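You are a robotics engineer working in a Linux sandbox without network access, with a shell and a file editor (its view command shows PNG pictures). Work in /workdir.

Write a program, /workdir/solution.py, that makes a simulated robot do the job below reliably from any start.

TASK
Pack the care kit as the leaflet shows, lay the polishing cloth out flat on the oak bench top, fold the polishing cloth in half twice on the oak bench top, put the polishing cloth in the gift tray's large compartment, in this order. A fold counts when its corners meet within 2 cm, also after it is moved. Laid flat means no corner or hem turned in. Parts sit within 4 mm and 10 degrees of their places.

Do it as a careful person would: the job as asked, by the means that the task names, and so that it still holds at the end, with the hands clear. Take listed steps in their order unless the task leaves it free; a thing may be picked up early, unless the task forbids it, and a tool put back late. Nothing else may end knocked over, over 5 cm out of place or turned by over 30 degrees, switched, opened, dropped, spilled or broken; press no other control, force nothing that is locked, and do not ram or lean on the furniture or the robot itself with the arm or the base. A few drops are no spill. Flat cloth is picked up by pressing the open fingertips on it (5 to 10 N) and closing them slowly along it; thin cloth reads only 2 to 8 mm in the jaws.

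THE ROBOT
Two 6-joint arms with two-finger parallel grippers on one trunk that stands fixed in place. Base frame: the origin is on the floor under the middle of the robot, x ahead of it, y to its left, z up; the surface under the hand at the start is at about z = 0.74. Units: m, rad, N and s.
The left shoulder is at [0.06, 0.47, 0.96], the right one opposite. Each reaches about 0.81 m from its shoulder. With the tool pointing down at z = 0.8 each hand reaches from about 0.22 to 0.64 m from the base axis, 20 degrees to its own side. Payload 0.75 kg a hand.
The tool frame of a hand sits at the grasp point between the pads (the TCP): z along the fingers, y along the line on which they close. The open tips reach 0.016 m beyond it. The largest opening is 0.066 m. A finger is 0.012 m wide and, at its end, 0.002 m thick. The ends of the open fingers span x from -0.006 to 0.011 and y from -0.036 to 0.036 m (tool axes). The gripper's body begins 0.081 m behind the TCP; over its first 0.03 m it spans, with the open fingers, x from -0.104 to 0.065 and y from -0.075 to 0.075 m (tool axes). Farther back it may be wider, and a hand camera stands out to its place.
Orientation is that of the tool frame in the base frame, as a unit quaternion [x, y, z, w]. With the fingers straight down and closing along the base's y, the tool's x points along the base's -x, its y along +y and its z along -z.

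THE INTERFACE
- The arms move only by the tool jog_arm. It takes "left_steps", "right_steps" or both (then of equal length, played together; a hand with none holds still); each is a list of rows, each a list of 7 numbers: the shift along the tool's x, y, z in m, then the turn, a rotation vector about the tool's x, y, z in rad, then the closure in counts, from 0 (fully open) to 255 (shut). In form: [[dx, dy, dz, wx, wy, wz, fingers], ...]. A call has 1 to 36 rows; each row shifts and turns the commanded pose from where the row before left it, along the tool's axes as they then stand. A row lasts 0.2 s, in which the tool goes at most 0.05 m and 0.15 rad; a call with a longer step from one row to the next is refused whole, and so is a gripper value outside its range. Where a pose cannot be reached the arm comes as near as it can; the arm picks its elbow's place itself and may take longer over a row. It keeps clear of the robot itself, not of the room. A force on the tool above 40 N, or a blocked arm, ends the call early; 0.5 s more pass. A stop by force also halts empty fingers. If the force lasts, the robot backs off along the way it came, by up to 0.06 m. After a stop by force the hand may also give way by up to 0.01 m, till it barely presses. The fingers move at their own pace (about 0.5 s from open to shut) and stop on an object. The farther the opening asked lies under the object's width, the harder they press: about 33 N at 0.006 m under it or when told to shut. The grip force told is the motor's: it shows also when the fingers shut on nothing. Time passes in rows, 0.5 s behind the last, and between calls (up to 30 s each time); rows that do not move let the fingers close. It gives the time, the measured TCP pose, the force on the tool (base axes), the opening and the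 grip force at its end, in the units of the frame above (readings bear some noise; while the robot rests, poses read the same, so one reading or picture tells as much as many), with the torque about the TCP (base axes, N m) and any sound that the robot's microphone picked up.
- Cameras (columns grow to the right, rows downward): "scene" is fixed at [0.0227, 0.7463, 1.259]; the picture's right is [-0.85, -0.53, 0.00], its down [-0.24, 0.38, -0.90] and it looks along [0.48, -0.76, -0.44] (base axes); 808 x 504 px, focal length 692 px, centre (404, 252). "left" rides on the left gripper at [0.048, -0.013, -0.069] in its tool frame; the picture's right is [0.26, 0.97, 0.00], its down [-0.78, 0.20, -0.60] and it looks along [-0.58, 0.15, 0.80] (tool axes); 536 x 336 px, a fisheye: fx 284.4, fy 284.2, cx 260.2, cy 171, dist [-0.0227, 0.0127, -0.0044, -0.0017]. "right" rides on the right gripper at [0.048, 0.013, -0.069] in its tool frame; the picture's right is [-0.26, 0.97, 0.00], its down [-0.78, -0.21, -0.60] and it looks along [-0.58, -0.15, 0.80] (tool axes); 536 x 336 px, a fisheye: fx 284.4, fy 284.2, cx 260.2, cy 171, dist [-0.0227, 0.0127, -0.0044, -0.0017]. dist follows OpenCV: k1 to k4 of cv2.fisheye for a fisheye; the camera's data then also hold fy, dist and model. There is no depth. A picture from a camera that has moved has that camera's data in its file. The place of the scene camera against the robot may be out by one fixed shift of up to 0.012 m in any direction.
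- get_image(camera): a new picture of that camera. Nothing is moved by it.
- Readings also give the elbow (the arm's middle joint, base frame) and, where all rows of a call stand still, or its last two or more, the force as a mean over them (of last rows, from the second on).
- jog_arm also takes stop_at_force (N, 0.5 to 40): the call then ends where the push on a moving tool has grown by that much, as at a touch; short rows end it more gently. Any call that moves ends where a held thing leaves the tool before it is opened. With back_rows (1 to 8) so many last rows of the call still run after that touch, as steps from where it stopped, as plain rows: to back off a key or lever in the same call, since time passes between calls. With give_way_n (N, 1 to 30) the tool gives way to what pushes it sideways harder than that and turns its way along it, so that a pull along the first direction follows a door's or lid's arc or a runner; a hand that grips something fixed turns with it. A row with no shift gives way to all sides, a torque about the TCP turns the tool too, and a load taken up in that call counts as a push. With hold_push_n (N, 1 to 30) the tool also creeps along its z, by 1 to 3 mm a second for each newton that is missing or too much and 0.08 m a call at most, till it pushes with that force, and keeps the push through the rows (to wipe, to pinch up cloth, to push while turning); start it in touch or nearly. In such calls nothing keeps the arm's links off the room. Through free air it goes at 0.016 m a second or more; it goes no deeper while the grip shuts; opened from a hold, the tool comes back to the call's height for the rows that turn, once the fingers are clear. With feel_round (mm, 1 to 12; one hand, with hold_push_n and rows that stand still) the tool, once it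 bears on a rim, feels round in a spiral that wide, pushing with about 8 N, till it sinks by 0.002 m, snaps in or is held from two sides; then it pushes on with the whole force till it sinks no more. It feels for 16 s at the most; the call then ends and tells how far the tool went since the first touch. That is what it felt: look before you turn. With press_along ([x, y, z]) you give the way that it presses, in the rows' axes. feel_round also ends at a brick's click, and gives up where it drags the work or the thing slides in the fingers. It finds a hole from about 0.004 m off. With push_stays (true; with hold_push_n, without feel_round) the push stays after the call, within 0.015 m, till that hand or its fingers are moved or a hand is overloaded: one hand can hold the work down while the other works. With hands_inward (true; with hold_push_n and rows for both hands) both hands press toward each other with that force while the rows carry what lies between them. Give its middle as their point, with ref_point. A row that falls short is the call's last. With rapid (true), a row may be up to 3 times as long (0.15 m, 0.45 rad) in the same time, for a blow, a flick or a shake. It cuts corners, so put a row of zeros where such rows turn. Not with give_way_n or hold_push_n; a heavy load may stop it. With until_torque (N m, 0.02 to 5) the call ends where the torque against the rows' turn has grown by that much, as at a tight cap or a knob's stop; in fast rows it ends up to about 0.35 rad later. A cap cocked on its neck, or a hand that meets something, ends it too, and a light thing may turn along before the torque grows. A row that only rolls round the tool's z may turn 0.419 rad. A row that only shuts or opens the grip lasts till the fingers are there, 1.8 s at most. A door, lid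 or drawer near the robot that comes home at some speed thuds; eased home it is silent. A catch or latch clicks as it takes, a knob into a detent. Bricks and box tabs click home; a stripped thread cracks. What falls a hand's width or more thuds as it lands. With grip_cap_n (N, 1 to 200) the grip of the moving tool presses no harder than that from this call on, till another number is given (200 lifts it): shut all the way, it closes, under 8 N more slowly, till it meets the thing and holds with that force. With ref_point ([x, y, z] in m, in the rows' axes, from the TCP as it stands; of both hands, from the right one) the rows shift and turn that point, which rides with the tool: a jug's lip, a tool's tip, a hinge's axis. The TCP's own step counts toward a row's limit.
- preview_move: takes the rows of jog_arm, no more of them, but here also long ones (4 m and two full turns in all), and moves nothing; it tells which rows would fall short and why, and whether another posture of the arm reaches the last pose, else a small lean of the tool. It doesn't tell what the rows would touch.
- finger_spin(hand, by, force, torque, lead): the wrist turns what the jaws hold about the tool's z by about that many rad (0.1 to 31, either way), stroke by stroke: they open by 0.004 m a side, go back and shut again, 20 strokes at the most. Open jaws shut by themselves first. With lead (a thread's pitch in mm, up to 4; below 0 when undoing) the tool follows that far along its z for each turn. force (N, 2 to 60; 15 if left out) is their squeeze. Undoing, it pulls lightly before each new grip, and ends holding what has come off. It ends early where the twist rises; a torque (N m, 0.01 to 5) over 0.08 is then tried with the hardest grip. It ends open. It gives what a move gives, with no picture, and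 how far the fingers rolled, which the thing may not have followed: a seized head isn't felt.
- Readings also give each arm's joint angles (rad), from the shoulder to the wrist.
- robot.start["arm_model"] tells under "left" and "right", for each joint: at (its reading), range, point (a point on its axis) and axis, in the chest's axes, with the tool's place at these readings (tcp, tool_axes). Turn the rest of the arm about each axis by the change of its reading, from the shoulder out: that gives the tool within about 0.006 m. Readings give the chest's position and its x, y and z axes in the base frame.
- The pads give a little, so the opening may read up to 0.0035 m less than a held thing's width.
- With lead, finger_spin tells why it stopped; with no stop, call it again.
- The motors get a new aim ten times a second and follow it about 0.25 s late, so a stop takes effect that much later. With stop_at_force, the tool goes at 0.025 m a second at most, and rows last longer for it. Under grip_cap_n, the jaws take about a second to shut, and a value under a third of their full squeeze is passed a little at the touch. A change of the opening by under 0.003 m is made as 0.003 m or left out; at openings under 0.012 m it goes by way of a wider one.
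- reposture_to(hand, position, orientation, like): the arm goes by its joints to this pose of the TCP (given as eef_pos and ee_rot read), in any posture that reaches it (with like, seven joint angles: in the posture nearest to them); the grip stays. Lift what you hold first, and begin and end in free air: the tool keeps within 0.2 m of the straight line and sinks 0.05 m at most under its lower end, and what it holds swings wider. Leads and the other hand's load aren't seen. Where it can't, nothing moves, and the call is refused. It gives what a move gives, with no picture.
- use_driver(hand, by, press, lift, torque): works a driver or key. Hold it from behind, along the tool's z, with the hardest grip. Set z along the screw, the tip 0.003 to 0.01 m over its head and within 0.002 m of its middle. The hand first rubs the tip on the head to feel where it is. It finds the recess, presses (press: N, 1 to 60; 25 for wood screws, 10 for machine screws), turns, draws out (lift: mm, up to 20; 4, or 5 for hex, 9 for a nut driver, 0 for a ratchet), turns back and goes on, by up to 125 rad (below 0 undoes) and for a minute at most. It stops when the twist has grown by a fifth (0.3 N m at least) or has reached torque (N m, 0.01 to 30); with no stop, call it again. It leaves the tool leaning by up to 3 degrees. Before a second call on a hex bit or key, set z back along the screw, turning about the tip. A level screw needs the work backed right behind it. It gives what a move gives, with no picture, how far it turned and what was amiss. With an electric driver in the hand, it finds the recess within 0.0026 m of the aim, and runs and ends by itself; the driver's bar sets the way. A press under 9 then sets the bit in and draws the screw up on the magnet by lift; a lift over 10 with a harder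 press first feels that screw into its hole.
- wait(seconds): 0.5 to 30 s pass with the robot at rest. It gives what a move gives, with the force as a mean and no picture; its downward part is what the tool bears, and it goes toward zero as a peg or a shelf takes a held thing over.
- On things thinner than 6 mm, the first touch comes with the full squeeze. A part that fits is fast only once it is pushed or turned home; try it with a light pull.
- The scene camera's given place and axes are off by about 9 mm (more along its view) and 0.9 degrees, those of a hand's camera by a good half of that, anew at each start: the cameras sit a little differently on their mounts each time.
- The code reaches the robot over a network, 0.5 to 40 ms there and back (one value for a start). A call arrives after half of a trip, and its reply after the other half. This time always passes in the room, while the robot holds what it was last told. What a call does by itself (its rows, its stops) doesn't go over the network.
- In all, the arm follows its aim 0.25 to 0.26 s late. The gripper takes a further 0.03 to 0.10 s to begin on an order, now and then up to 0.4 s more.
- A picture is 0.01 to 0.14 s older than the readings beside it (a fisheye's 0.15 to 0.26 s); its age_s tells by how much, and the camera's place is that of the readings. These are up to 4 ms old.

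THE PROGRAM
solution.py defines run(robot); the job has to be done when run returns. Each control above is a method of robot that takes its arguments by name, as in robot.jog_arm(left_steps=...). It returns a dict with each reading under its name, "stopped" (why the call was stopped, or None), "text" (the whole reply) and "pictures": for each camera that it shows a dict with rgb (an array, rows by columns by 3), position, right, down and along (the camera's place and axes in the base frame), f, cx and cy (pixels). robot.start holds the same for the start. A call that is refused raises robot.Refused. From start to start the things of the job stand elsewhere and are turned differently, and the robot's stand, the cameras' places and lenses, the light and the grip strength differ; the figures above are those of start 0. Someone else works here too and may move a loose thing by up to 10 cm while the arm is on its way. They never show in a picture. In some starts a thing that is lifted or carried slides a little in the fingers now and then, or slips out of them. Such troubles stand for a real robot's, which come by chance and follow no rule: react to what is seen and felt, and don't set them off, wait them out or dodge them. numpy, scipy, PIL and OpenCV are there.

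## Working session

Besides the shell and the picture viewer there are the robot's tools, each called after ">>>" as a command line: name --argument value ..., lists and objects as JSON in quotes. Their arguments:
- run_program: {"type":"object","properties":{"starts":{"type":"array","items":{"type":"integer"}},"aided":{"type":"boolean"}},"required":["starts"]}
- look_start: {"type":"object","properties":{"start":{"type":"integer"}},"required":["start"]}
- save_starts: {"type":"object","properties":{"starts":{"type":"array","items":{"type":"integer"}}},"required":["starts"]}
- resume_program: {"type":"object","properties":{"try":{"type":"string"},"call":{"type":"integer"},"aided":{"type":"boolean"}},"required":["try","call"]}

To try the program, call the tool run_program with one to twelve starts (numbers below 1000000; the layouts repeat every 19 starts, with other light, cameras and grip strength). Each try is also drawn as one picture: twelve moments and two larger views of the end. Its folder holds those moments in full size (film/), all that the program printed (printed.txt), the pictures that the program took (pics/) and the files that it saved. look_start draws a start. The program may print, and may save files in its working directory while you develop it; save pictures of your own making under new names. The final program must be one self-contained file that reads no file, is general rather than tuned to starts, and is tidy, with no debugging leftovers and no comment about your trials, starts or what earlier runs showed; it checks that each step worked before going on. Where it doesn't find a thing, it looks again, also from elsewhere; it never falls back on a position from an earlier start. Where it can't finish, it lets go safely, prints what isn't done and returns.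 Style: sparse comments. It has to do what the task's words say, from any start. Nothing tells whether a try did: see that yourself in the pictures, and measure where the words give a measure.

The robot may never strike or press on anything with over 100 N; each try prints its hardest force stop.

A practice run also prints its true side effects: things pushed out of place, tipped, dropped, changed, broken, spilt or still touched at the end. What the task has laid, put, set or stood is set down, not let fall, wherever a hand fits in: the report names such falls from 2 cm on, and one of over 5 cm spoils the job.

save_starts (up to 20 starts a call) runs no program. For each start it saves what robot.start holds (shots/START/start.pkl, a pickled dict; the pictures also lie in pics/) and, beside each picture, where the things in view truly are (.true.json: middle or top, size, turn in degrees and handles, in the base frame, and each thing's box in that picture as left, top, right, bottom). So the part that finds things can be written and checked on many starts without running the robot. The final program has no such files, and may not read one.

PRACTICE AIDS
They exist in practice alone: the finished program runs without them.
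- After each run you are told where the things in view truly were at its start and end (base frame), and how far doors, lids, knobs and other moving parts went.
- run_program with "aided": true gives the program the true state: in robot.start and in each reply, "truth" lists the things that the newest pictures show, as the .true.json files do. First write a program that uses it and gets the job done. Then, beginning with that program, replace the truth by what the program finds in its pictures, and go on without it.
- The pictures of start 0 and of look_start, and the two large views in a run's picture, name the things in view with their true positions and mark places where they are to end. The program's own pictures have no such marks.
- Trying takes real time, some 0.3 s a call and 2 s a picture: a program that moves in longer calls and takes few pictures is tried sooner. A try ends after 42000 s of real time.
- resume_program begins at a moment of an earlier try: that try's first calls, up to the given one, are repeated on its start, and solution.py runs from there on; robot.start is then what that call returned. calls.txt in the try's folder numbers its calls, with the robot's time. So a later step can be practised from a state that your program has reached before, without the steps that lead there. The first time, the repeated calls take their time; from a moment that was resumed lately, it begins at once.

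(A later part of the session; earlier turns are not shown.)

```bash
cd /workdir; cat src/c_arm.py src/d_rig.py src/f_survey.py
```

```text
class Trouble(Exception):
    """A step cannot go on as planned."""


def shell(low, high, step=0.014):
    """Points on the edges of a box and on its face toward the fingertips."""
    axes = [np.linspace(a, b, math.ceil((b - a) / step) + 1) for a, b in zip(low, high)]
    points = np.array(list(itertools.product(*axes)))
    outer = np.isclose(points, low) | np.isclose(points, high)
    return points[(outer.sum(1) >= 2) | np.isclose(points[:, 2], high[2])]


HAND_BODY = np.vstack([shell((-0.022, -0.075, -0.108), (0.024, 0.075, -0.081)),
                       shell((-0.104, -0.022, -0.138), (-0.06, 0.022, -0.101)),
                       shell((0.035, -0.025, -0.1), (0.065, 0.025, -0.073)),
                       shell((-0.022, -0.03, -0.2), (0.022, 0.03, -0.125), 0.03)])
HAND_BALLS = np.array([[0, y, z] for y in (-0.055, -0.02, 0.02, 0.055) for z in (-0.095, -0.055)]
                      + [[0, -0.02, -0.012], [0, 0.02, -0.012], [-0.08, 0, -0.118], [-0.04, 0, -0.12],
                         [0.045, 0, -0.085], [0, 0, -0.135], [0, 0, -0.17]])
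TIPS = np.array([0.0035, 0.0, TIP])


@functools.lru_cache(maxsize=None)
def finger_points(width):
    depths = (0, 0.006, 0.012, 0.02, 0.028, 0.036, 0.045, 0.055, 0.065, 0.075)
    return np.vstack([finger_section(width, side, d) for side in (-1, 1) for d in depths])


def tip_pose(xy, height, R):
    """The tool's pose with its fingertips at a height over a place on the bench."""
    return at(xy, BENCH_Z + height + 0.005 * abs(R[2, 0])) - R @ TIPS, R


def finger_pose(xy, height, R, opening):
    """The pose of a leaning tool with the lower of its fingertips at a height over a place."""
    return tip_pose(xy, height, R)[0] + R[:, 1] * np.sign(R[2, 1]) * opening / 2, R


class Arm:
    """One arm and its camera. `errors` holds joint offsets, joint sag, and the camera's shift and turn."""
    SPREAD = np.array([0.03, 0.015, 0.015, 0.06, 0.03, 0.02] + [0.002, 0.002, 0.002] + [0.005] * 3 + [0.006] * 3)
    LAG = np.array([0.002, 0.019, 0.006, 0.0015, 0.003, 0.001])

    def __init__(self, start, side):
        self.side = side
        self.chain = Chain(start["arm_model"][side], np.array(start["chest position"]))
        self.outward = math.copysign(1.0, self.chain.shoulder[1])
        self.errors = np.zeros(len(self.SPREAD))
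        self.read(start)
        self.rest()
        self.opening, self.load = OPEN, np.zeros((0, 3))
        picture, (p, R) = start["pictures"][side], self.chain.pose(self.q)
        axes = np.column_stack([picture[k] for k in ("right", "down", "along")])
        self.nominal_mount = R.T @ (picture["position"] - p), Rotation.from_matrix(R.T @ axes).as_matrix()
        self.lens, self.gains = Lens(picture), np.ones(3, np.float32)

    def read(self, reply):
        q = self.chain.joints(reply[self.side + "_joint angles"])
        miss = np.array(reply[self.side + "_eef_pos"]) - self.chain.pose(q)[0]
        J = self.chain.jacobian(q)[:3]
        self.q = q + J.T @ np.linalg.solve(J @ J.T + 0.01 * np.eye(3), miss)
        self.width = reply[self.side + "_width"]
        self.force = np.array(reply[self.side + "_ft_force"])

    def rest(self):
        """Takes the measured pose as the commanded one."""
        self.goal, self.lead, self.command = self.q.copy(), np.zeros(6), self.chain.pose(self.q)

    def astray(self):
        (p, R), (wanted, facing) = self.pose(), self.aim()
        return norm(p - wanted) > 0.03 or norm(rotvec(R.T @ facing)) > 0.2

    def offsets(self, q, errors):
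        bend = np.array([0, math.sin(q[1] + self.chain.crook), math.sin(q[1] + q[2]) - 1, math.sin(q[3]), 0, 0])
        return errors[:6] + bend * np.r_[0, errors[6:9], 0, 0]

    def pose(self, q=None, errors=None):
        q = self.q if q is None else q
        return self.chain.pose(q + self.offsets(q, self.errors if errors is None else errors))

    def aim(self):
        return self.pose(self.goal)

    def solve(self, p, R, slack=0.0):
        q = self.chain.solve(p, R, slack)
        return None if q is None else q - self.offsets(q, self.errors)

    def leaning(self, p, R, slack=0.012):
        """R, leant away from the shoulder as little as brings the place p into reach."""
        axis = unit(np.cross(at(p - self.chain.shoulder, 0), UP))
        for lean in np.arange(0, 1.3, 0.02):
            leant = rot(axis * lean) @ R
            if self.chain.solve(p, leant, slack) is not None:
                return leant
        return R

    def track(self, poses, q=None, pieces=12):
        """Joint angles along straight lines through the poses, or None where the arm cannot follow."""
        q, track = self.goal if q is None else q, []
        p0, R0 = self.pose(q)
        for p, R in poses:
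            turn = rotvec(R0.T @ R)
            for t in np.arange(1, pieces + 1) / pieces:
                before, q = q, self.solve(p0 + t * (p - p0), R0 @ rot(turn * t))
                if q is None or np.abs(q - before).max() > 1.2:
                    return None
                track.append(q)
            p0, R0 = p, R
        return track

    def tips(self):
        p, R = self.pose()
        return p + R @ TIPS

    def upright(self, share=1.0):
        """The tool's orientation with a share of its lean taken out."""
        R = self.aim()[1]
        return blend(R, swing(R[:, 2], -UP) @ R, share)

    def balls(self, q):
        """The middles of balls of 0.035 m radius that cover the arm and the hand."""
        points, _, p, R = self.chain.links(q + self.offsets(q, self.errors))
        return np.vstack([np.linspace(points[1], points[2], 6)[2:], np.linspace(points[2], points[3], 9)[1:],
                          p + HAND_BALLS @ R.T])

    def mount(self, errors=None):
        e = self.errors if errors is None else errors
        return self.nominal_mount[0] + e[9:12], rot(e[12:15]) @ self.nominal_mount[1]

    def camera(self, q, errors=None):
        (p, R), (m, M) = self.pose(q, errors), self.mount(errors)
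        return p + R @ m, R @ M

    def clear_pixels(self, width):
        """The part of the hand camera's picture that its own fingers leave free."""
        clear = (self.lens.grid[..., 2] > 0.5).astype(np.uint8)
        clear[[0, -1]] = clear[:, [0, -1]] = 0
        m, M = self.mount()
        for side in (-1, 1):
            tip, middle, back = (finger_section(width, side, d) for d in (0.0, 0.046, 0.075))
            bulge = np.array([[0, 0, 0], [0, side * 0.014, 0]] * 2)
            for solid in (np.vstack([tip, middle]), np.vstack([middle + bulge, back + bulge * 0.3])):
                t = np.linspace(0, 1, 6)[:, None, None, None]
                points = (solid[:, None] * t + solid[None] * (1 - t)).reshape(-1, 3)
                hull = cv2.convexHull(np.round(self.lens.pixels((points - m) @ M)).astype(np.int32))
                cv2.fillConvexPoly(clear, hull, 0)
        return cv2.erode(clear, disc(2))

    def facing(self, target, distance, R, ray=(-0.3, 0.0, 0.95)):
        """The tool's place from which its camera has the target ahead of the fingertips."""
        return np.asarray(target, float) - R @ (unit(ray) * distance + self.mount()[0])

    def row(self, q, opening):
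        """The jog row to joint angles q; it leads each joint by what its friction holds back."""
        change = np.clip(self.lead + 10 * (q - self.goal), -self.LAG, self.LAG) - self.lead
        p0, R0 = self.command
        for share in (1.0, 0.5, 0.2, 0.0):
            p1, R1 = self.chain.pose(q + self.lead + share * change)
            if norm(p1 - p0) < 0.049:
                break
        shift, turn = R0.T @ (p1 - p0), rotvec(R0.T @ R1)
        shift, turn = shift / max(1.0, norm(shift) / 0.0495), turn / max(1.0, norm(turn) / 0.148)
        self.goal, self.lead, self.opening = q, self.lead + share * change, opening
        self.command = p0 + R0 @ shift, R0 @ rot(turn)
        return [*map(float, shift), *map(float, turn), round(255 * (1 - opening / OPEN))]


class Stopped(Trouble):
    """The robot ended a move early."""


class Rig:
    """Both arms and the cameras."""

    def __init__(self, robot):
        self.robot = robot
        self.left, self.right = self.arms = Arm(robot.start, "left"), Arm(robot.start, "right")
        self.scene_lens = Lens(robot.start["pictures"]["scene"])
        self.room = {"bench": [Solid((0.7, 0, BENCH_Z - 0.1), np.eye(3), (0.6, 1.0, 0.1))],
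                     "trunk": [Solid((0, 0, 0.7), np.eye(3), (0.178, 0.6, 0.135))]}

    def other(self, arm):
        return self.right if arm is self.left else self.left

    def look(self, arm=None):
        name = arm.side if arm else "scene"
        return View(self.robot.get_image(camera=name)["pictures"][name], arm.lens if arm else self.scene_lens, arm)

    def play(self, rows, trust=0.5, **options):
        """Runs jog rows; `trust` is how much of the miss at the end is put down to the commanded pose."""
        count = len(next(iter(rows.values())))
        for i in range(0, count, 36):
            try:
                reply = self.robot.jog_arm(**{a.side + "_steps": r[i:i + 36] for a, r in rows.items()}, **options)
            except self.robot.Refused as refusal:
                reply = dict(self.robot.wait(seconds=0.5), stopped=str(refusal))
            for arm in self.arms:
                arm.read(reply)
            astray = i + 36 >= count and trust and any(arm.astray() for arm in rows)
            if reply["stopped"] or astray:
                for arm in rows:
                    arm.rest()
                raise Stopped(reply["stopped"] or "an arm has not got to its goal")
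        for arm in rows:
            arm.command = arm.chain.pose(arm.goal + arm.lead + trust * (arm.q - arm.goal))

    def follow(self, tracks, speed=0.2, opening=None, still=0, **options):
        """Moves along tracks of joint angles, of one length for both arms, at a limited pace."""
        tracks = {a: np.vstack([a.goal] + list(t)) for a, t in tracks.items()}
        cost = 1e-6
        for arm, track in tracks.items():
            poses = [arm.chain.pose(q) for q in track]
            cost = np.maximum(cost, [max(norm(b[0] - a[0]) / min(0.2 * speed, 0.042), norm(rotvec(a[1].T @ b[1])) / 0.12)
                                     for a, b in zip(poses, poses[1:])])
            cost = np.maximum(cost, np.abs(np.diff(track, axis=0)).max(1) / 0.14)
        clock = np.r_[0, np.cumsum(cost)]
        times = np.linspace(0, clock[-1], math.ceil(clock[-1]) + 1)[1:]
        if clock[-1] > 2 and speed > 0.05:
            times = np.r_[0.3 * times[0], times[:-1], clock[-1] - 0.3 * times[0], clock[-1]]
        rows = {}
        for arm, track in tracks.items():
            steps = np.column_stack([np.interp(times, clock, column) for column in track.T])
            width = arm.opening if opening is None else opening
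            rows[arm] = [arm.row(q, width) for q in list(steps) + [steps[-1]] * still]
        self.play(rows, **options)

    def move(self, paths, speed=0.2, **options):
        """Moves tools in straight lines through lists of poses."""
        tracks = {arm: arm.track(poses) for arm, poses in paths.items()}
        if any(track is None for track in tracks.values()):
            raise Trouble("a pose is out of reach")
        self.follow(tracks, speed, **options)

    def home_in(self, arm, pose, point):
        """Comes down to a pose until a point of the tool reads true; friction then acts alike on the way on down."""
        p, R = pose
        q, back = arm.solve(p, R), arm.solve(p + 0.008 * UP, R)
        if q is None or back is None:
            raise Trouble("a pose is out of reach")
        back += 0.004 * np.sign(back - q)
        for _ in range(4):
            self.play({arm: [arm.row(k, arm.opening) for k in (back, back, (back + q) / 2, q, q)]}, trust=0.6)
            place, facing = arm.pose()
            if norm((place + facing @ point - p - R @ point) * (1, 1, 0.25)) < 0.0011:
                return

    def push(self, arm, rows, force, **options):
        """Runs rows while the tool bears down with a force."""
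        with contextlib.suppress(Stopped):
            self.play({arm: rows}, trust=0, hold_push_n=force, press_along=(-arm.aim()[1][2]).tolist(), **options)
            arm.goal = arm.q.copy()
            p, R = arm.chain.pose(arm.q + arm.lead)
            arm.command = p - 0.003 * UP, R

    def grip(self, arms, opening, rows=1, **options):
        steps = {a: [a.row(a.goal, w) for w in np.linspace(a.opening, opening, rows + 1)[1:]] for a in arms}
        self.play(steps, trust=0.0, **options)

    def gap(self, points, ignore=()):
        """The least distance from points to the known things in the room."""
        return min(solid.gaps(points).min() for name, solids in self.room.items() if name not in ignore
                   for solid in solids)

    def hand_gap(self, pose, opening, ignore=(), touch=()):
        """The room round a hand at a pose; its fingers alone may touch the things named in `touch`."""
        p, R = pose
        return min(self.gap(p + finger_points(round(opening, 3)) @ R.T, (*ignore, *touch)),
                   self.gap(p + HAND_BODY @ R.T, ignore) - 0.003)

    def arm_gap(self, arm, q, opening=None):
        (p, R), opening = arm.pose(q), arm.opening if opening is None else opening
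        points = np.vstack([finger_points(round(opening, 3)), HAND_BODY, arm.load])
        return min(self.gap(p + points @ R.T), self.gap(arm.balls(q)[3:12]) - 0.03)

    def apart(self, arm, q, other_q=None):
        other = self.other(arm)
        offsets = arm.balls(q)[:, None] - other.balls(other.goal if other_q is None else other_q)
        return float(np.linalg.norm(offsets, axis=-1).min()) - 0.07

    def route(self, arm, q, opening):
        """Joint angles by which the arm gets to q clear of the room and the other arm, or None."""
        def raised(q, z, pull):
            p, R = arm.pose(q)
            p = at(p - pull * unit(at(p - arm.chain.shoulder, 0)), max(z, p[2]))
            lifted = arm.solve(p, arm.leaning(p, R))
            return q if lifted is None or np.abs(lifted - q).max() > 1.2 else lifted

        def clear(way):
            track = np.vstack([np.linspace(a, b, int(np.abs((b - a) * [1, 1, 1, 0.4, 0.4, 0.2]).max() / 0.04) + 2)[1:]
                               for a, b in zip(way, way[1:])])
            for k in track:
                p = arm.pose(k)[0]
                need = min([0.018] + [gap - 0.003 + 0.1 * max(0.0, norm(p - place) - 0.04) for place, gap in ends])
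                if self.arm_gap(arm, k, opening) < need or self.apart(arm, k) < between:
                    return None
            return track
        ends = [(arm.pose(k)[0], self.arm_gap(arm, k, opening)) for k in (arm.goal, q)]
        between = min(0.015, self.apart(arm, arm.goal) - 0.003)
        for z, pull in ((0, 0), (0.84, 0), (0.87, 0), (0.9, 0), (0.93, 0), (0.96, 0.06), (0.87, 0.15), (1.05, 0.04), (1.05, 0.15)):
            track = clear([arm.goal, raised(arm.goal, z, pull), raised(q, z, pull), q] if z else [arm.goal, q])
            if track is not None:
                return track
        return None

    def go(self, arm, q, opening=None, speed=0.2, alone=True, **options):
        """Takes an arm through free air to joint angles q; if it works alone, the other one makes way."""
        if q is None:
            raise Trouble("a pose is out of reach")
        widest = max(arm.opening, opening or 0.0, arm.width)
        track = self.route(arm, q, widest)
        if track is None and alone:
            self.park(self.other(arm))
            track = self.route(arm, q, widest)
        if track is None:
            raise Trouble(f"there is no free way for the {arm.side} arm")
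        self.follow({arm: track}, speed, opening, **options)

    def park(self, arm):
        q = arm.solve(arm.chain.shoulder + [0.27, -0.05 * arm.outward, 0.07], downward(0))
        if np.abs(q - arm.goal).max() > 0.1:
            self.go(arm, q, alone=False)


def is_cloth(c):
    r, g, b = c[..., 0], c[..., 1], c[..., 2]
    return (b > 1.16 * g + 2) & (r > 1.08 * g) & (b > 0.97 * r) & (b < 1.7 * r)


def is_pale(c):
    return (c.min(-1) > 70) & (c.min(-1) > 0.68 * c.max(-1)) & (c[..., 0] > 0.97 * c[..., 2])


def viewpoint(rig, arm, target, distance, toward, slant, yaw=None, ray=(-0.35, 0.0, 0.94)):
    """Joint angles from which the hand's camera looks at a target, slanted toward a bearing, or nearly so."""
    options = []
    for relax in (0, 0.15, 0.3, 0.45, 0.6, 0.9):
        sight = heading(toward) * math.sin(slant) - UP * math.cos(slant)
        sight = sight + relax * unit(at(target - arm.chain.shoulder, 0))
        for turn in np.arange(-3, 3.1, 0.25):
            R = swing(downward(turn) @ ray, sight) @ downward(turn)
            q = arm.solve(arm.facing(target, distance, R, ray), R, 0.005)
            if q is not None and abs(q[3]) < 1.4 and q[4] > 0.25:
                options.append((8 * relax + (np.abs(q - arm.goal).max() if yaw is None else 2 * abs(wrap(turn - yaw))), q))
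    options.sort(key=lambda option: option[0])
    return next((q for _, q in options if rig.arm_gap(arm, q, OPEN) > 0.025 and rig.apart(arm, q) > 0.025), None)


def inspect(rig, arm, target, distance, ways):
    """Pictures of a target from those of the given bearings and slants that the arm can manage."""
    views = []
    for toward, slant in ways:
        with contextlib.suppress(Trouble):
            rig.go(arm, viewpoint(rig, arm, target, distance, toward, slant), OPEN, alone=False, still=1)
            views.append(rig.look(arm))
    return views


def sweep(rig, ahead):
    """Pictures of the whole bench from high up."""
    views = []
    for aside, leans in ((0.2, (-0.12, 0.25, 0.6)), (0.46, (0.6, 0.25, -0.12))):
        for lean in leans:
            tracks = {}
            for arm in rig.arms:
                R = downward(0, lean)
                tracks[arm] = [arm.solve(np.array([ahead, aside * arm.outward, 1.27]) + arm.chain.hand * R[:, 2], R)]
            rig.follow(tracks, opening=OPEN, still=1)
            views += [rig.look(arm) for arm in rig.arms]
    return views


def survey(rig):
    """Finds the tray and calibrates the arms on it; gives the tray and all the pictures taken."""
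    views, tray = [], None
    for ahead in (0.32, 0.38):
        views += sweep(rig, ahead)
        fingers = {arm: match_fingers(arm, [v for v in views if v.arm is arm]) for arm in rig.arms}
        for view in views:
            view.update()
        tray = Tray.find(views)
        if tray:
            break
    else:
        raise Trouble("the gift tray was not found")
    rig.room["unseen"] = [Solid(at(tray.place, BENCH_Z), np.eye(3), (1, 1, 0.09))]
    close = []
    for arm in rig.arms:
        s = arm.outward
        for distance, toward, slant, yaw in ((0.36, 0, 0.35, 0), (0.25, 0, 0.5, -0.3), (0.26, -1.2, 0.6, -1.2),
                                             (0.33, -1.2, 0.2, -1.7), (0.26, 0.5, 0.45, 0.6)):
            rig.go(arm, viewpoint(rig, arm, at(tray.place, Tray.TOP), distance, toward * s, slant, yaw * s), still=1)
            close.append(rig.look(arm))
        rig.park(arm)
    calibrate(tray, close, fingers, (25, 12))
    fits = calibrate(tray, close + views, fingers, (6, 3))
    if np.median(fits[:len(close)]) < 0.6:
        raise Trouble("the gift tray's edges were not found")
    del rig.room["unseen"]
    rig.room["tray"] = tray.solids()
    return tray, close + views
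```

```bash
cd /workdir; cat src/k_outline.py src/g_bench.py; cat dev/tracer.py; cat dev/ed.py; cat dev/smoke.py
```

```text
class Corner:
    """A point of the cloth's outline that may be one of its own corners."""

    def __init__(self, outline, index):
        def along(a, b):
            return outline.points[(index + np.arange(a, b, np.sign(b))) % len(outline.points)]

        def blur(a, b):
            return sample(outline.blur, outline.PLAN.cells(along(a, b))).mean()
        self.index, self.place, self.spoke = index, outline.points[index], outline.points[index] - outline.centre
        self.legs = [unit(along(12 * s, 22 * s).mean(0) - along(2 * s, 9 * s).mean(0)) for s in (1, -1)]
        self.angle, self.blur = angle(*self.legs), blur(-5, 5) + 0.23 * max(blur(3, 25), blur(-3, -25))

    def chance(self, tail):
        """Own corners tend to be square, to lie flat, to stand far out and to trail behind."""
        odds = math.exp(1.25 * unit(self.spoke) @ tail + 16 * norm(self.spoke) - 2.5 * abs(self.angle - 1.5) - 300 * self.blur - 0.3)
        return odds / (1 + odds)


class Outline:
    """The cloth as seen from above. Where the views disagree on its edge (`blur`), it is off the bench."""
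    SIDE = 0.28
    PLAN = Plan((0.1, -0.8), (1.0, 0.8), 0.002)

    def __init__(self, views, z=BENCH_Z + 0.002):
        self.z = z
        cloth, ground, seen = np.any([self.classify(view) for view in views], 0)
        self.blur = cv2.distanceTransform(morph(cloth, cv2.MORPH_CLOSE, 2).astype(np.uint8), cv2.DIST_L2, 3) * self.PLAN.cell
        self.trace(cloth & ~ground)
        self.hidden = self.PLAN.xy[morph(self.mask, cv2.MORPH_DILATE, 2) & ~seen]

    def classify(self, view):
        colours, seen = self.PLAN.lay(view, self.z)
        seen &= np.linalg.norm(self.PLAN.xy - view.c[:2], axis=-1) < 1.6 * (view.c[2] - self.z)
        return seen & is_cloth(colours), seen & (is_wood(colours) | is_tray(colours)), seen

    def trace(self, mask):
        mask = largest(morph(morph(mask, cv2.MORPH_CLOSE, 2), cv2.MORPH_OPEN, 1))
        self.mask = ndimage.binary_fill_holes(mask)
        self.share, self.corners = self.mask.sum() * (self.PLAN.cell / self.SIDE) ** 2, []
        if self.share < 0.04:
            return
        self.centre = at(self.PLAN.xy[self.mask].mean(0), 0)
        ring = cv2.findContours(self.mask.astype(np.uint8), cv2.RETR_EXTERNAL, cv2.CHAIN_APPROX_NONE)[0][0][:, 0]
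        ring = ndimage.gaussian_filter1d(self.PLAN.places(ring), 0.8, axis=0, mode="wrap")
        run = np.r_[0, np.cumsum(np.linalg.norm(np.diff(ring, axis=0), axis=1))]
        marks = np.arange(0, run[-1], self.PLAN.cell)
        self.points = np.column_stack([np.interp(marks, run, ring[:, 0]), np.interp(marks, run, ring[:, 1]), 0 * marks])
        before, after = unit(self.points - np.roll(self.points, 12, 0)), unit(np.roll(self.points, -12, 0) - self.points)
        bend = np.arctan2(np.cross(before, after)[:, 2], (before * after).sum(1))
        bend *= np.sign(bend.sum())
        peaks = (bend > 0.65) & (bend == ndimage.maximum_filter1d(bend, 25, mode="wrap"))
        self.corners = [Corner(self, i) for i in np.flatnonzero(peaks)]

    def refresh(self, view):
        """Takes a close picture's word for what it shows; tells whether the cloth is still where it was."""
        cloth, ground, _ = self.classify(view)
        changed = (cloth & ~self.mask) | (ground & self.mask)
        self.trace(cloth | (self.mask & ~ground))
        return self.share >= 0.04 and not morph(changed, cv2.MORPH_OPEN, 9).any()

    def extreme(self, direction):
        return self.points[np.argmax(self.points @ direction)]

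    def inside(self, margin):
        """Places on the cloth that keep a margin from its edge, or as much of one as there is."""
        depth = cv2.distanceTransform(self.mask.astype(np.uint8), cv2.DIST_L2, 5) * self.PLAN.cell
        places = self.PLAN.xy[depth >= min(margin, 0.7 * depth.max())]
        return np.column_stack([places, np.zeros(len(places))])

    def covers(self, place):
        return sample(self.mask.astype(np.float32), self.PLAN.cells(place)) > 0.5

    def hem(self, place, outward):
        """Where the cloth ends on the line through a place."""
        line = at(place, 0) + np.arange(-0.08, 0.08, 0.001)[:, None] * outward
        inside = self.covers(line)
        if not inside.any():
            raise Trouble("the cloth's hem is not where it was")
        return line[inside][-1]

    def corner(self, a, b):
        """Where the edges that face two directions meet."""
        tip = self.extreme(a + b)
        return self.hem(tip - 0.025 * b, a) @ a * a + self.hem(tip - 0.025 * a, b) @ b * b

    def is_hem(self, a, b):
        """Whether one whole hem runs straight between two corners."""
        across, (i, j) = np.cross(UP, unit(b.place - a.place)), sorted((a.index, b.index))
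        off = np.abs((self.points - a.place) @ across)
        bulge = min(off[i:j].max(), np.r_[off[j:], off[:i]].max())
        return bulge < 0.025 and 0.19 < norm(b.place - a.place) < 0.295 and min(a.angle, b.angle) > 0.75

    def straight_edge(self, corners):
        """A place well along the longest straight edge that leaves one of the corners, and the way inward there."""
        def run(index, sense):
            line = self.points[(index + sense * np.arange(3, 76)) % len(self.points)]
            count = max(n for n in range(1, len(line)) if np.abs(np.cross(line[:n] - line[0], unit(line[n] - line[0]))).max() < 0.004)
            return line[:count + 1]
        line = max((run(k, sense) for k in [c.index for c in corners] or [0] for sense in (1, -1)), key=len)
        inward = np.cross(UP, unit(line[-1] - line[0]))
        return line[-len(line) // 8], inward * np.sign(inward @ (self.centre - line[-1]))

    def yaw(self):
        return wrap(4 * math.radians(cv2.minAreaRect((self.points[:, :2] * 1000).astype(np.float32))[2])) / 4

    def shortfall(self):
        """How far the cloth falls short of a full square at worst, and toward which side."""
        middle, _, degrees = cv2.minAreaRect((self.points[:, :2] * 1000).astype(np.float32))
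        corners = rectangle(np.array(middle) / 1000, math.radians(degrees), self.SIDE / 2)
        rim = np.linspace(corners, np.roll(corners, 1, 0), 12, endpoint=False).reshape(-1, 2)
        outside = cv2.distanceTransform((~self.mask).astype(np.uint8), cv2.DIST_L2, 5) * self.PLAN.cell
        misses = sample(outside, self.PLAN.cells(rim))
        return misses.max(), unit(at(rim[np.argmax(misses)], 0) - self.centre)

    def flat(self):
        square = sum(c.angle < 1.95 for c in self.corners) == len(self.corners) == 4
        return square and self.share > 0.915 and self.shortfall()[0] < 0.02

    def slide(self, views, outward, depth, farthest):
        """Finds how the cloth's end toward `outward` has slid inward; gives the map from old places to new."""
        end = self.points @ outward > self.extreme(outward) @ outward - depth
        normal = np.cross(UP, unit(np.roll(self.points, -3, 0) - np.roll(self.points, 3, 0)))[end][::2]
        points = self.points[end][::2]
        normal *= np.sign(((points - self.centre) * normal).sum())
        cloth, ground, _ = np.any([self.classify(view) for view in views], 0)
        field = cv2.GaussianBlur(np.where(ground, -1, cloth).astype(np.float32), (0, 0), 2)
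        middle, across = points.mean(0), np.cross(UP, outward)
        shifts = np.array([b * across - a * outward for a in np.arange(-0.01, farthest, 0.002)
                           for b in np.arange(-0.024, 0.025, 0.002)])
        best = (-np.inf,)
        for turn in np.arange(-0.16, 0.161, 0.01):
            inner, outer = (sample(field, self.PLAN.cells((points + s * normal - middle) @ rz(turn).T + middle + shifts[:, None]))
                            for s in (-0.003, 0.005))
            score = (np.minimum(inner, -outer).clip(0) + inner.clip(None, 0)).sum(1)
            best = max(best, (score.max(), turn, np.argmax(score)))
        if best[0] < 6:
            raise Trouble("the cloth's far hem is out of sight")
        return lambda p: rz(best[1]) @ (p - middle) + middle + shifts[best[2]]


def mosaic(plan, views, z, measure):
    """The mean of a measure of colour over all views of the plane at height z."""
    total, count = np.zeros((2, *plan.shape), np.float32)
    for view in views:
        colours, seen = plan.lay(view, z)
        total += seen * measure(colours)
        count += seen
    return total / np.maximum(count, 1)


def fit_box(plan, image, half, filled=True):
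    """The place and yaw at which a rectangle, or its rim alone, best matches an image, and how well."""
    size = math.ceil((norm(half) + 0.02) / plan.cell)
    grid = plan.cell * np.dstack(np.meshgrid(*[np.arange(-size, size + 1)] * 2))

    def fit(yaw):
        gap = (np.abs(grid @ rz(yaw)[:2, :2]) - half).max(-1) / plan.cell
        body, rim = np.clip(0.5 - gap, 0, 1), np.clip(1 - np.abs(gap) / (3 if filled else 1.5), 0, 1)
        kernel = (body / body.sum() / 2 + rim * (2 * body - 1) / rim.sum()) if filled else rim / rim.sum()
        score = cv2.filter2D(image.astype(np.float32), -1, kernel.astype(np.float32), borderType=cv2.BORDER_CONSTANT)
        k = np.unravel_index(np.argmax(score), score.shape)
        return float(score[k]), yaw, tuple(plan.xy[k])
    rough = max(fit(yaw) for yaw in np.arange(-math.pi / 2, math.pi / 2, 0.06))[1]
    score, yaw, place = max(fit(rough + turn) for turn in np.arange(-0.05, 0.051, 0.01))
    return at(place, 0), yaw, score


class Bench:
    """The bench's edges and what stands on it besides the kit."""
    PLAN = Plan((0.1, -0.95), (1.15, 0.95), 0.004)
    LEAFLET, BOARD = np.array([0.0965, 0.21, 0.1325]), np.array([0.15, 0.0375, 0.004])

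    def __init__(self, views, tray):
        plan = self.PLAN
        wood = mosaic(plan, views, BENCH_Z, is_wood)
        lit = mosaic(plan, views, BENCH_Z, lambda c: is_wood(c) & (c[..., 0] > 125))
        x, y = plan.xy[0, :, 0], plan.xy[:, 0, 1]
        self.front = self.ends(x, lit.mean(0), tray.footprint(0.015)[:, 0])[0]
        self.back = self.ends(x, np.percentile(wood, 85, axis=0), tray.footprint()[:, 0])[1]
        right, left = self.ends(y, wood[:, x > self.front].mean(1), tray.footprint(0.2)[:, 1])
        self.sides = {-1: right, 1: left}
        self.solids = {"walls": [Solid((0.7, y + side * 0.1, 1), np.eye(3), (1, 0.1, 1)) for side, y in self.sides.items()]}
        covered = (wood < 0.2) & plan.fill([(self.front, right), (self.back, right), (self.back, left), (self.front, left)])
        covered &= ~plan.fill(tray.footprint(0.004))
        place, yaw, score = fit_box(plan, covered * (1 - 0.3 * x), self.LEAFLET[:2] - (0.02, 0))
        if score > 0.4:
            place += 0.02 * heading(yaw)
            lean = math.atan2(self.LEAFLET[0], self.LEAFLET[2])
            self.solids["leaflet"] = [
                Solid(at(place, BENCH_Z + self.LEAFLET[2]), rz(yaw) @ ry(lean), (0.003, 0.213, norm(self.LEAFLET[::2]))),
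                Solid(at(place + 0.06 * heading(yaw), BENCH_Z), rz(yaw), (0.05, 0.213, self.LEAFLET[2]))]
            covered &= ~plan.fill(rectangle(place + 0.2 * heading(yaw), yaw, self.LEAFLET[:2] + (0.205, 0.06)))
        bulky = morph(morph(covered, cv2.MORPH_CLOSE, 2), cv2.MORPH_OPEN, 16)
        raised = mosaic(plan, views, BENCH_Z + 2 * self.BOARD[2], is_wood) < 0.3
        place, yaw, score = fit_box(plan, raised & morph(covered & ~bulky, cv2.MORPH_DILATE, 3), self.BOARD[:2] - 0.004)
        if score > 0.5:
            self.solids["board"] = [Solid(at(place, BENCH_Z + self.BOARD[2]), rz(yaw), self.BOARD)]
        count, labels = cv2.connectedComponents(bulky.astype(np.uint8))
        cloth, self.solids["clutter"] = mosaic(plan, views, BENCH_Z, is_cloth), []
        for k in range(1, count):
            if cloth[labels == k].mean() < 0.1:
                middle, size, degrees = cv2.minAreaRect((plan.xy[labels == k] * 1000).astype(np.float32))
                self.solids["clutter"].append(Solid(at(np.array(middle) / 1000, BENCH_Z), rz(math.radians(degrees)),
                                                    (size[0] / 2000 + 0.03, size[1] / 2000 + 0.03, 0.08)))

    @staticmethod
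    def ends(places, wood, within):
        """Where the wood begins and ends on either side of a stretch."""
        rise = ndimage.gaussian_filter1d(wood, 1, order=1)
        return places[np.argmax(rise * (places < within.min()))], places[np.argmin(rise * (places > within.max()))]


class Basket:
    """The basket that holds the cloth at first."""
    RIM, HEIGHT = np.array([0.093, 0.098]), 0.06

    def __init__(self, place, yaw):
        self.place, self.yaw = place, yaw

    @classmethod
    def find(cls, views, near, facing=0.0):
        plan = Plan(near[:2] - 0.25, near[:2] + 0.25, 0.002)
        light = mosaic(plan, views, BENCH_Z + cls.HEIGHT - 0.001, lambda c: c[..., 2])
        ridge = light - cv2.morphologyEx(light, cv2.MORPH_OPEN, disc(3))
        place, yaw, score = fit_box(plan, np.minimum(ridge / 15, 1), cls.RIM, filled=False)
        return cls(place, facing + wrap(4 * (yaw - facing)) / 4) if score > 0.45 else None

    def footprint(self, margin=0.0):
        return rectangle(self.place, self.yaw, self.RIM + margin)

    def solids(self):
        return walls(self.place, self.yaw, self.RIM + 0.003, self.HEIGHT, 0.007)
"""dev harness: traces kit methods into log.txt, saves states for resuming"""
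import sys,os,re,time,pickle,functools,traceback,io; sys.path[:0]=['/workdir/dev']
import kit
from kit import *
from rec import Rec
np.set_printoptions(precision=4,suppress=True,linewidth=200)
class G: rec=None; depth=0; T={}; off=np.zeros(3); f=None; ctx={}; base=0
def mm(v): return np.round(np.asarray(v)*1000).astype(int).tolist()
def log(*a): print('%4d %4d'%(G.rec.n,G.rec.clock),' '*G.depth,*a,file=G.f,flush=True)
def truth(n):
    for t in G.rec.truth or []: G.T[t['name']]=t
    return G.T.get(n)
def cloth():
    c=truth('polishing cloth')
    return '' if not c else '%s %.2f'%(str(mm(np.array(c['own_corners'])+G.off-[0,0,.74])).replace(' ',''),c['lies_open'])
def start_no(): return int(re.search(r'start(\d+)',os.getcwd()).group(1))
class P(pickle.Pickler):
    def persistent_id(s,o):
        if isinstance(o,Rec): return 'rec'
        if isinstance(o,View): return 'view'
kit.Lens.__getstate__=lambda s:{k:v for k,v in s.__dict__.items() if k!='grid'}
def _set(s,d): s.__dict__.update(d); s.grid=s.rays(np.dstack(np.meshgrid(np.arange(s.shape[1]),np.arange(s.shape[0]))))
kit.Lens.__setstate__=_set
class U(pickle.Unpickler):
    def persistent_load(s,k): return G.rec if k=='rec' else None
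def save():
    with open('state%d.pkl'%G.rec.n,'wb') as f: P(f).dump((G.ctx,G.off,G.T))
def restore(d,n):
    G.ctx,G.off,G.T=U(open('/workdir/runs/%s/state%d.pkl'%(d,n),'rb')).load(); G.rec.n=n; return G.ctx
def begin(robot):
    G.rec=Rec(robot); G.f=open('log.txt','w'); return G.rec
def brief(r):
    if isinstance(r,Outline): return 'share %.2f'%r.share+(' c%s short %d '%(mm(r.centre[:2]),r.shortfall()[0]*1000) if r.share>.04 else '')
    if isinstance(r,Basket): return '%s %.0f'%(mm(r.place[:2]),math.degrees(r.yaw))
    if isinstance(r,np.ndarray): return str(mm(r)) if r.size<4 else ''
    if isinstance(r,Arm): return r.side
    if isinstance(r,(bool,np.bool_,str)): return str(r)
    if isinstance(r,float): return '%.3f'%r
    if hasattr(r,'brief'): return r.brief()
    return ''
def trace(cls,names,saving=(),state=cloth):
    for n in names.split():
        def w(fn,n=n):
            @functools.wraps(fn)
            def g(s,*a,**k):
                if n in saving: save()
                n0=G.rec.n; G.depth+=1; tag=G.rec.tag; G.rec.tag=n
                try: r=fn(s,*a,**k)
                except Exception as e:
                    G.depth-=1; G.rec.tag=tag; log('%s@%d'%(n,n0),'RAISED',repr(e)[:110]); raise
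                G.depth-=1; G.rec.tag=tag; log('%s@%d'%(n,n0),brief(a[0]) if a and isinstance(a[0],(Arm,str)) else '',brief(r),'w%.1f/%.1f'%tuple(x.width*1000 for x in s.rig.arms),state()); return r
            return g
        setattr(cls,n,w(getattr(cls,n)))
_follow=Rig.follow
def follow(s,tracks,*a,**k):
    for arm,t in tracks.items():
        t=[arm.goal]+list(t)
        if len(t)==2: t=list(np.linspace(t[0],t[1],6))
        t=t[::max(1,len(t)//12)]+t[-1:]
        pts=np.vstack([p+np.vstack([finger_points(round(arm.width,3)),HAND_BODY])@R.T for p,R in map(arm.pose,t)])
        for n,so in s.room.items():
            if n not in('bench','unseen') and so and n not in G.ctx.get('quiet',()):
                g=min(x.gaps(pts).min() for x in so)
                if g<.003: log('  near',arm.side,n,round(g*1000))
    T={a:[a.goal]+list(tracks.get(a,[a.goal]*len(next(iter(tracks.values()))))) for a in s.arms}
    g=min(s.apart(s.left,a,b) for a,b in list(zip(T[s.left],T[s.right]))[::3])
    if g<0: log('  arms apart',round(g*1000))
    try: return _follow(s,tracks,*a,**k)
    except Stopped as e: log('  stopped',str(e)[:100]); raise
Rig.follow=follow
def guarded(fn):
    def run(robot):
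        try: fn(robot)
        except Exception as ex:
            log('EXC',repr(ex),[(f.name,f.lineno) for f in traceback.extract_tb(ex.__traceback__) if f.name!='g'][1:])
    return run
def cached(rig):
    """calibration and bench of starts 0-18 from the stored survey"""
    E,pl,T=pickle.load(open('/workdir/tmp/cal%d.pkl'%start_no(),'rb')); bench,basket=pickle.load(open('/workdir/tmp/bench%d.pkl'%start_no(),'rb'))
    for a in rig.arms: a.errors=E[a.side]
    tray=Tray(pl); G.off=at(pl[:2]-T['gift tray']['centre'][:2],0); G.T=T
    rig.room.update(bench.solids,tray=tray.solids(),basket=basket.solids())
    return tray,bench,basket
def resume(robot,d,n,call=None):
    begin(robot); c=restore(d,n); rig=c['f'].rig
    if call:
        G.rec.n=call
        for a in rig.arms: a.read(robot.start); a.rest(); a.opening=0 if a.width<.02 else a.width
    return c
def pic(*cs):
    for c in cs or ['scene']: G.rec.get_image(camera=c)
    log('pic',*[mm(a.tips()-[0,0,.74]) for a in G.ctx['f'].rig.arms],cloth())
def stepwise(rig,*cs):
    mv=rig.move
    def move(paths,*a,**k):
        for i in range(len(next(iter(paths.values())))):
            mv({x:p[i:i+1] for x,p in paths.items()},*a,**k); pic(*cs)
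    rig.move=move
"""ed.sub(file,old,new); ed.fn(file,name,new_source) replaces a def (method or function)"""
import re,glob
def path(f): return glob.glob('/workdir/src/%s_*.py'%f)[0] if len(f)==1 else f
def sub(f,a,b):
    p=path(f); s=open(p).read(); assert s.count(a)==1,(s.count(a),a); open(p,'w').write(s.replace(a,b))
def fn(f,name,new):
    p=path(f); L=open(p).read().split('\n')
    I=[i for i,l in enumerate(L) if re.match(r'\s*(def|class) %s\b'%name,l)]; assert len(I)==1,(name,I); i=I[0]
    ind=len(L[i])-len(L[i].lstrip()); j=i+1
    while j<len(L) and (not L[j].strip() or len(L[j])-len(L[j].lstrip())>ind): j+=1
    while not L[j-1].strip(): j-=1
    while L[i-1].strip().startswith('@'): i-=1
    new=new.strip('\n').split('\n') if new.strip() else []
    if not new:
        while not L[i-1].strip(): i-=1
    open(p,'w').write('\n'.join(L[:i]+new+L[j:]))
"""smoke.py run : plays solution.py against the recorded replies of a run (by kind of call, in order)"""
import sys,os,shutil; sys.path[:0]=['/workdir/dev']
from rec import load
L=load('/workdir/runs/'+sys.argv[1]); d='/workdir/tmp/smoke_'+sys.argv[1].split('_')[1]; shutil.rmtree(d,ignore_errors=True); os.makedirs(d); os.chdir(d)
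N=int(sys.argv[2]) if len(sys.argv)>2 else 10**6
class R:
    start=L[0][3]; i=0
    class Refused(Exception): pass
    def __getattr__(s,name):
        def call(**kw):
            for j in range(s.i+1,min(N,len(L))):
                if L[j][1]==name and L[j][2].get('camera')==kw.get('camera'): s.i=j; return L[j][3]
            raise SystemError('end of record')
        return call
g={}; exec(compile(open('/workdir/solution.py').read(),'solution.py','exec'),g); g['Arm'].astray=lambda s:False; g['run'](R())
if os.path.exists('log.txt'): os.system("grep -v see@ log.txt | tail -4 | cut -c1-170")
```

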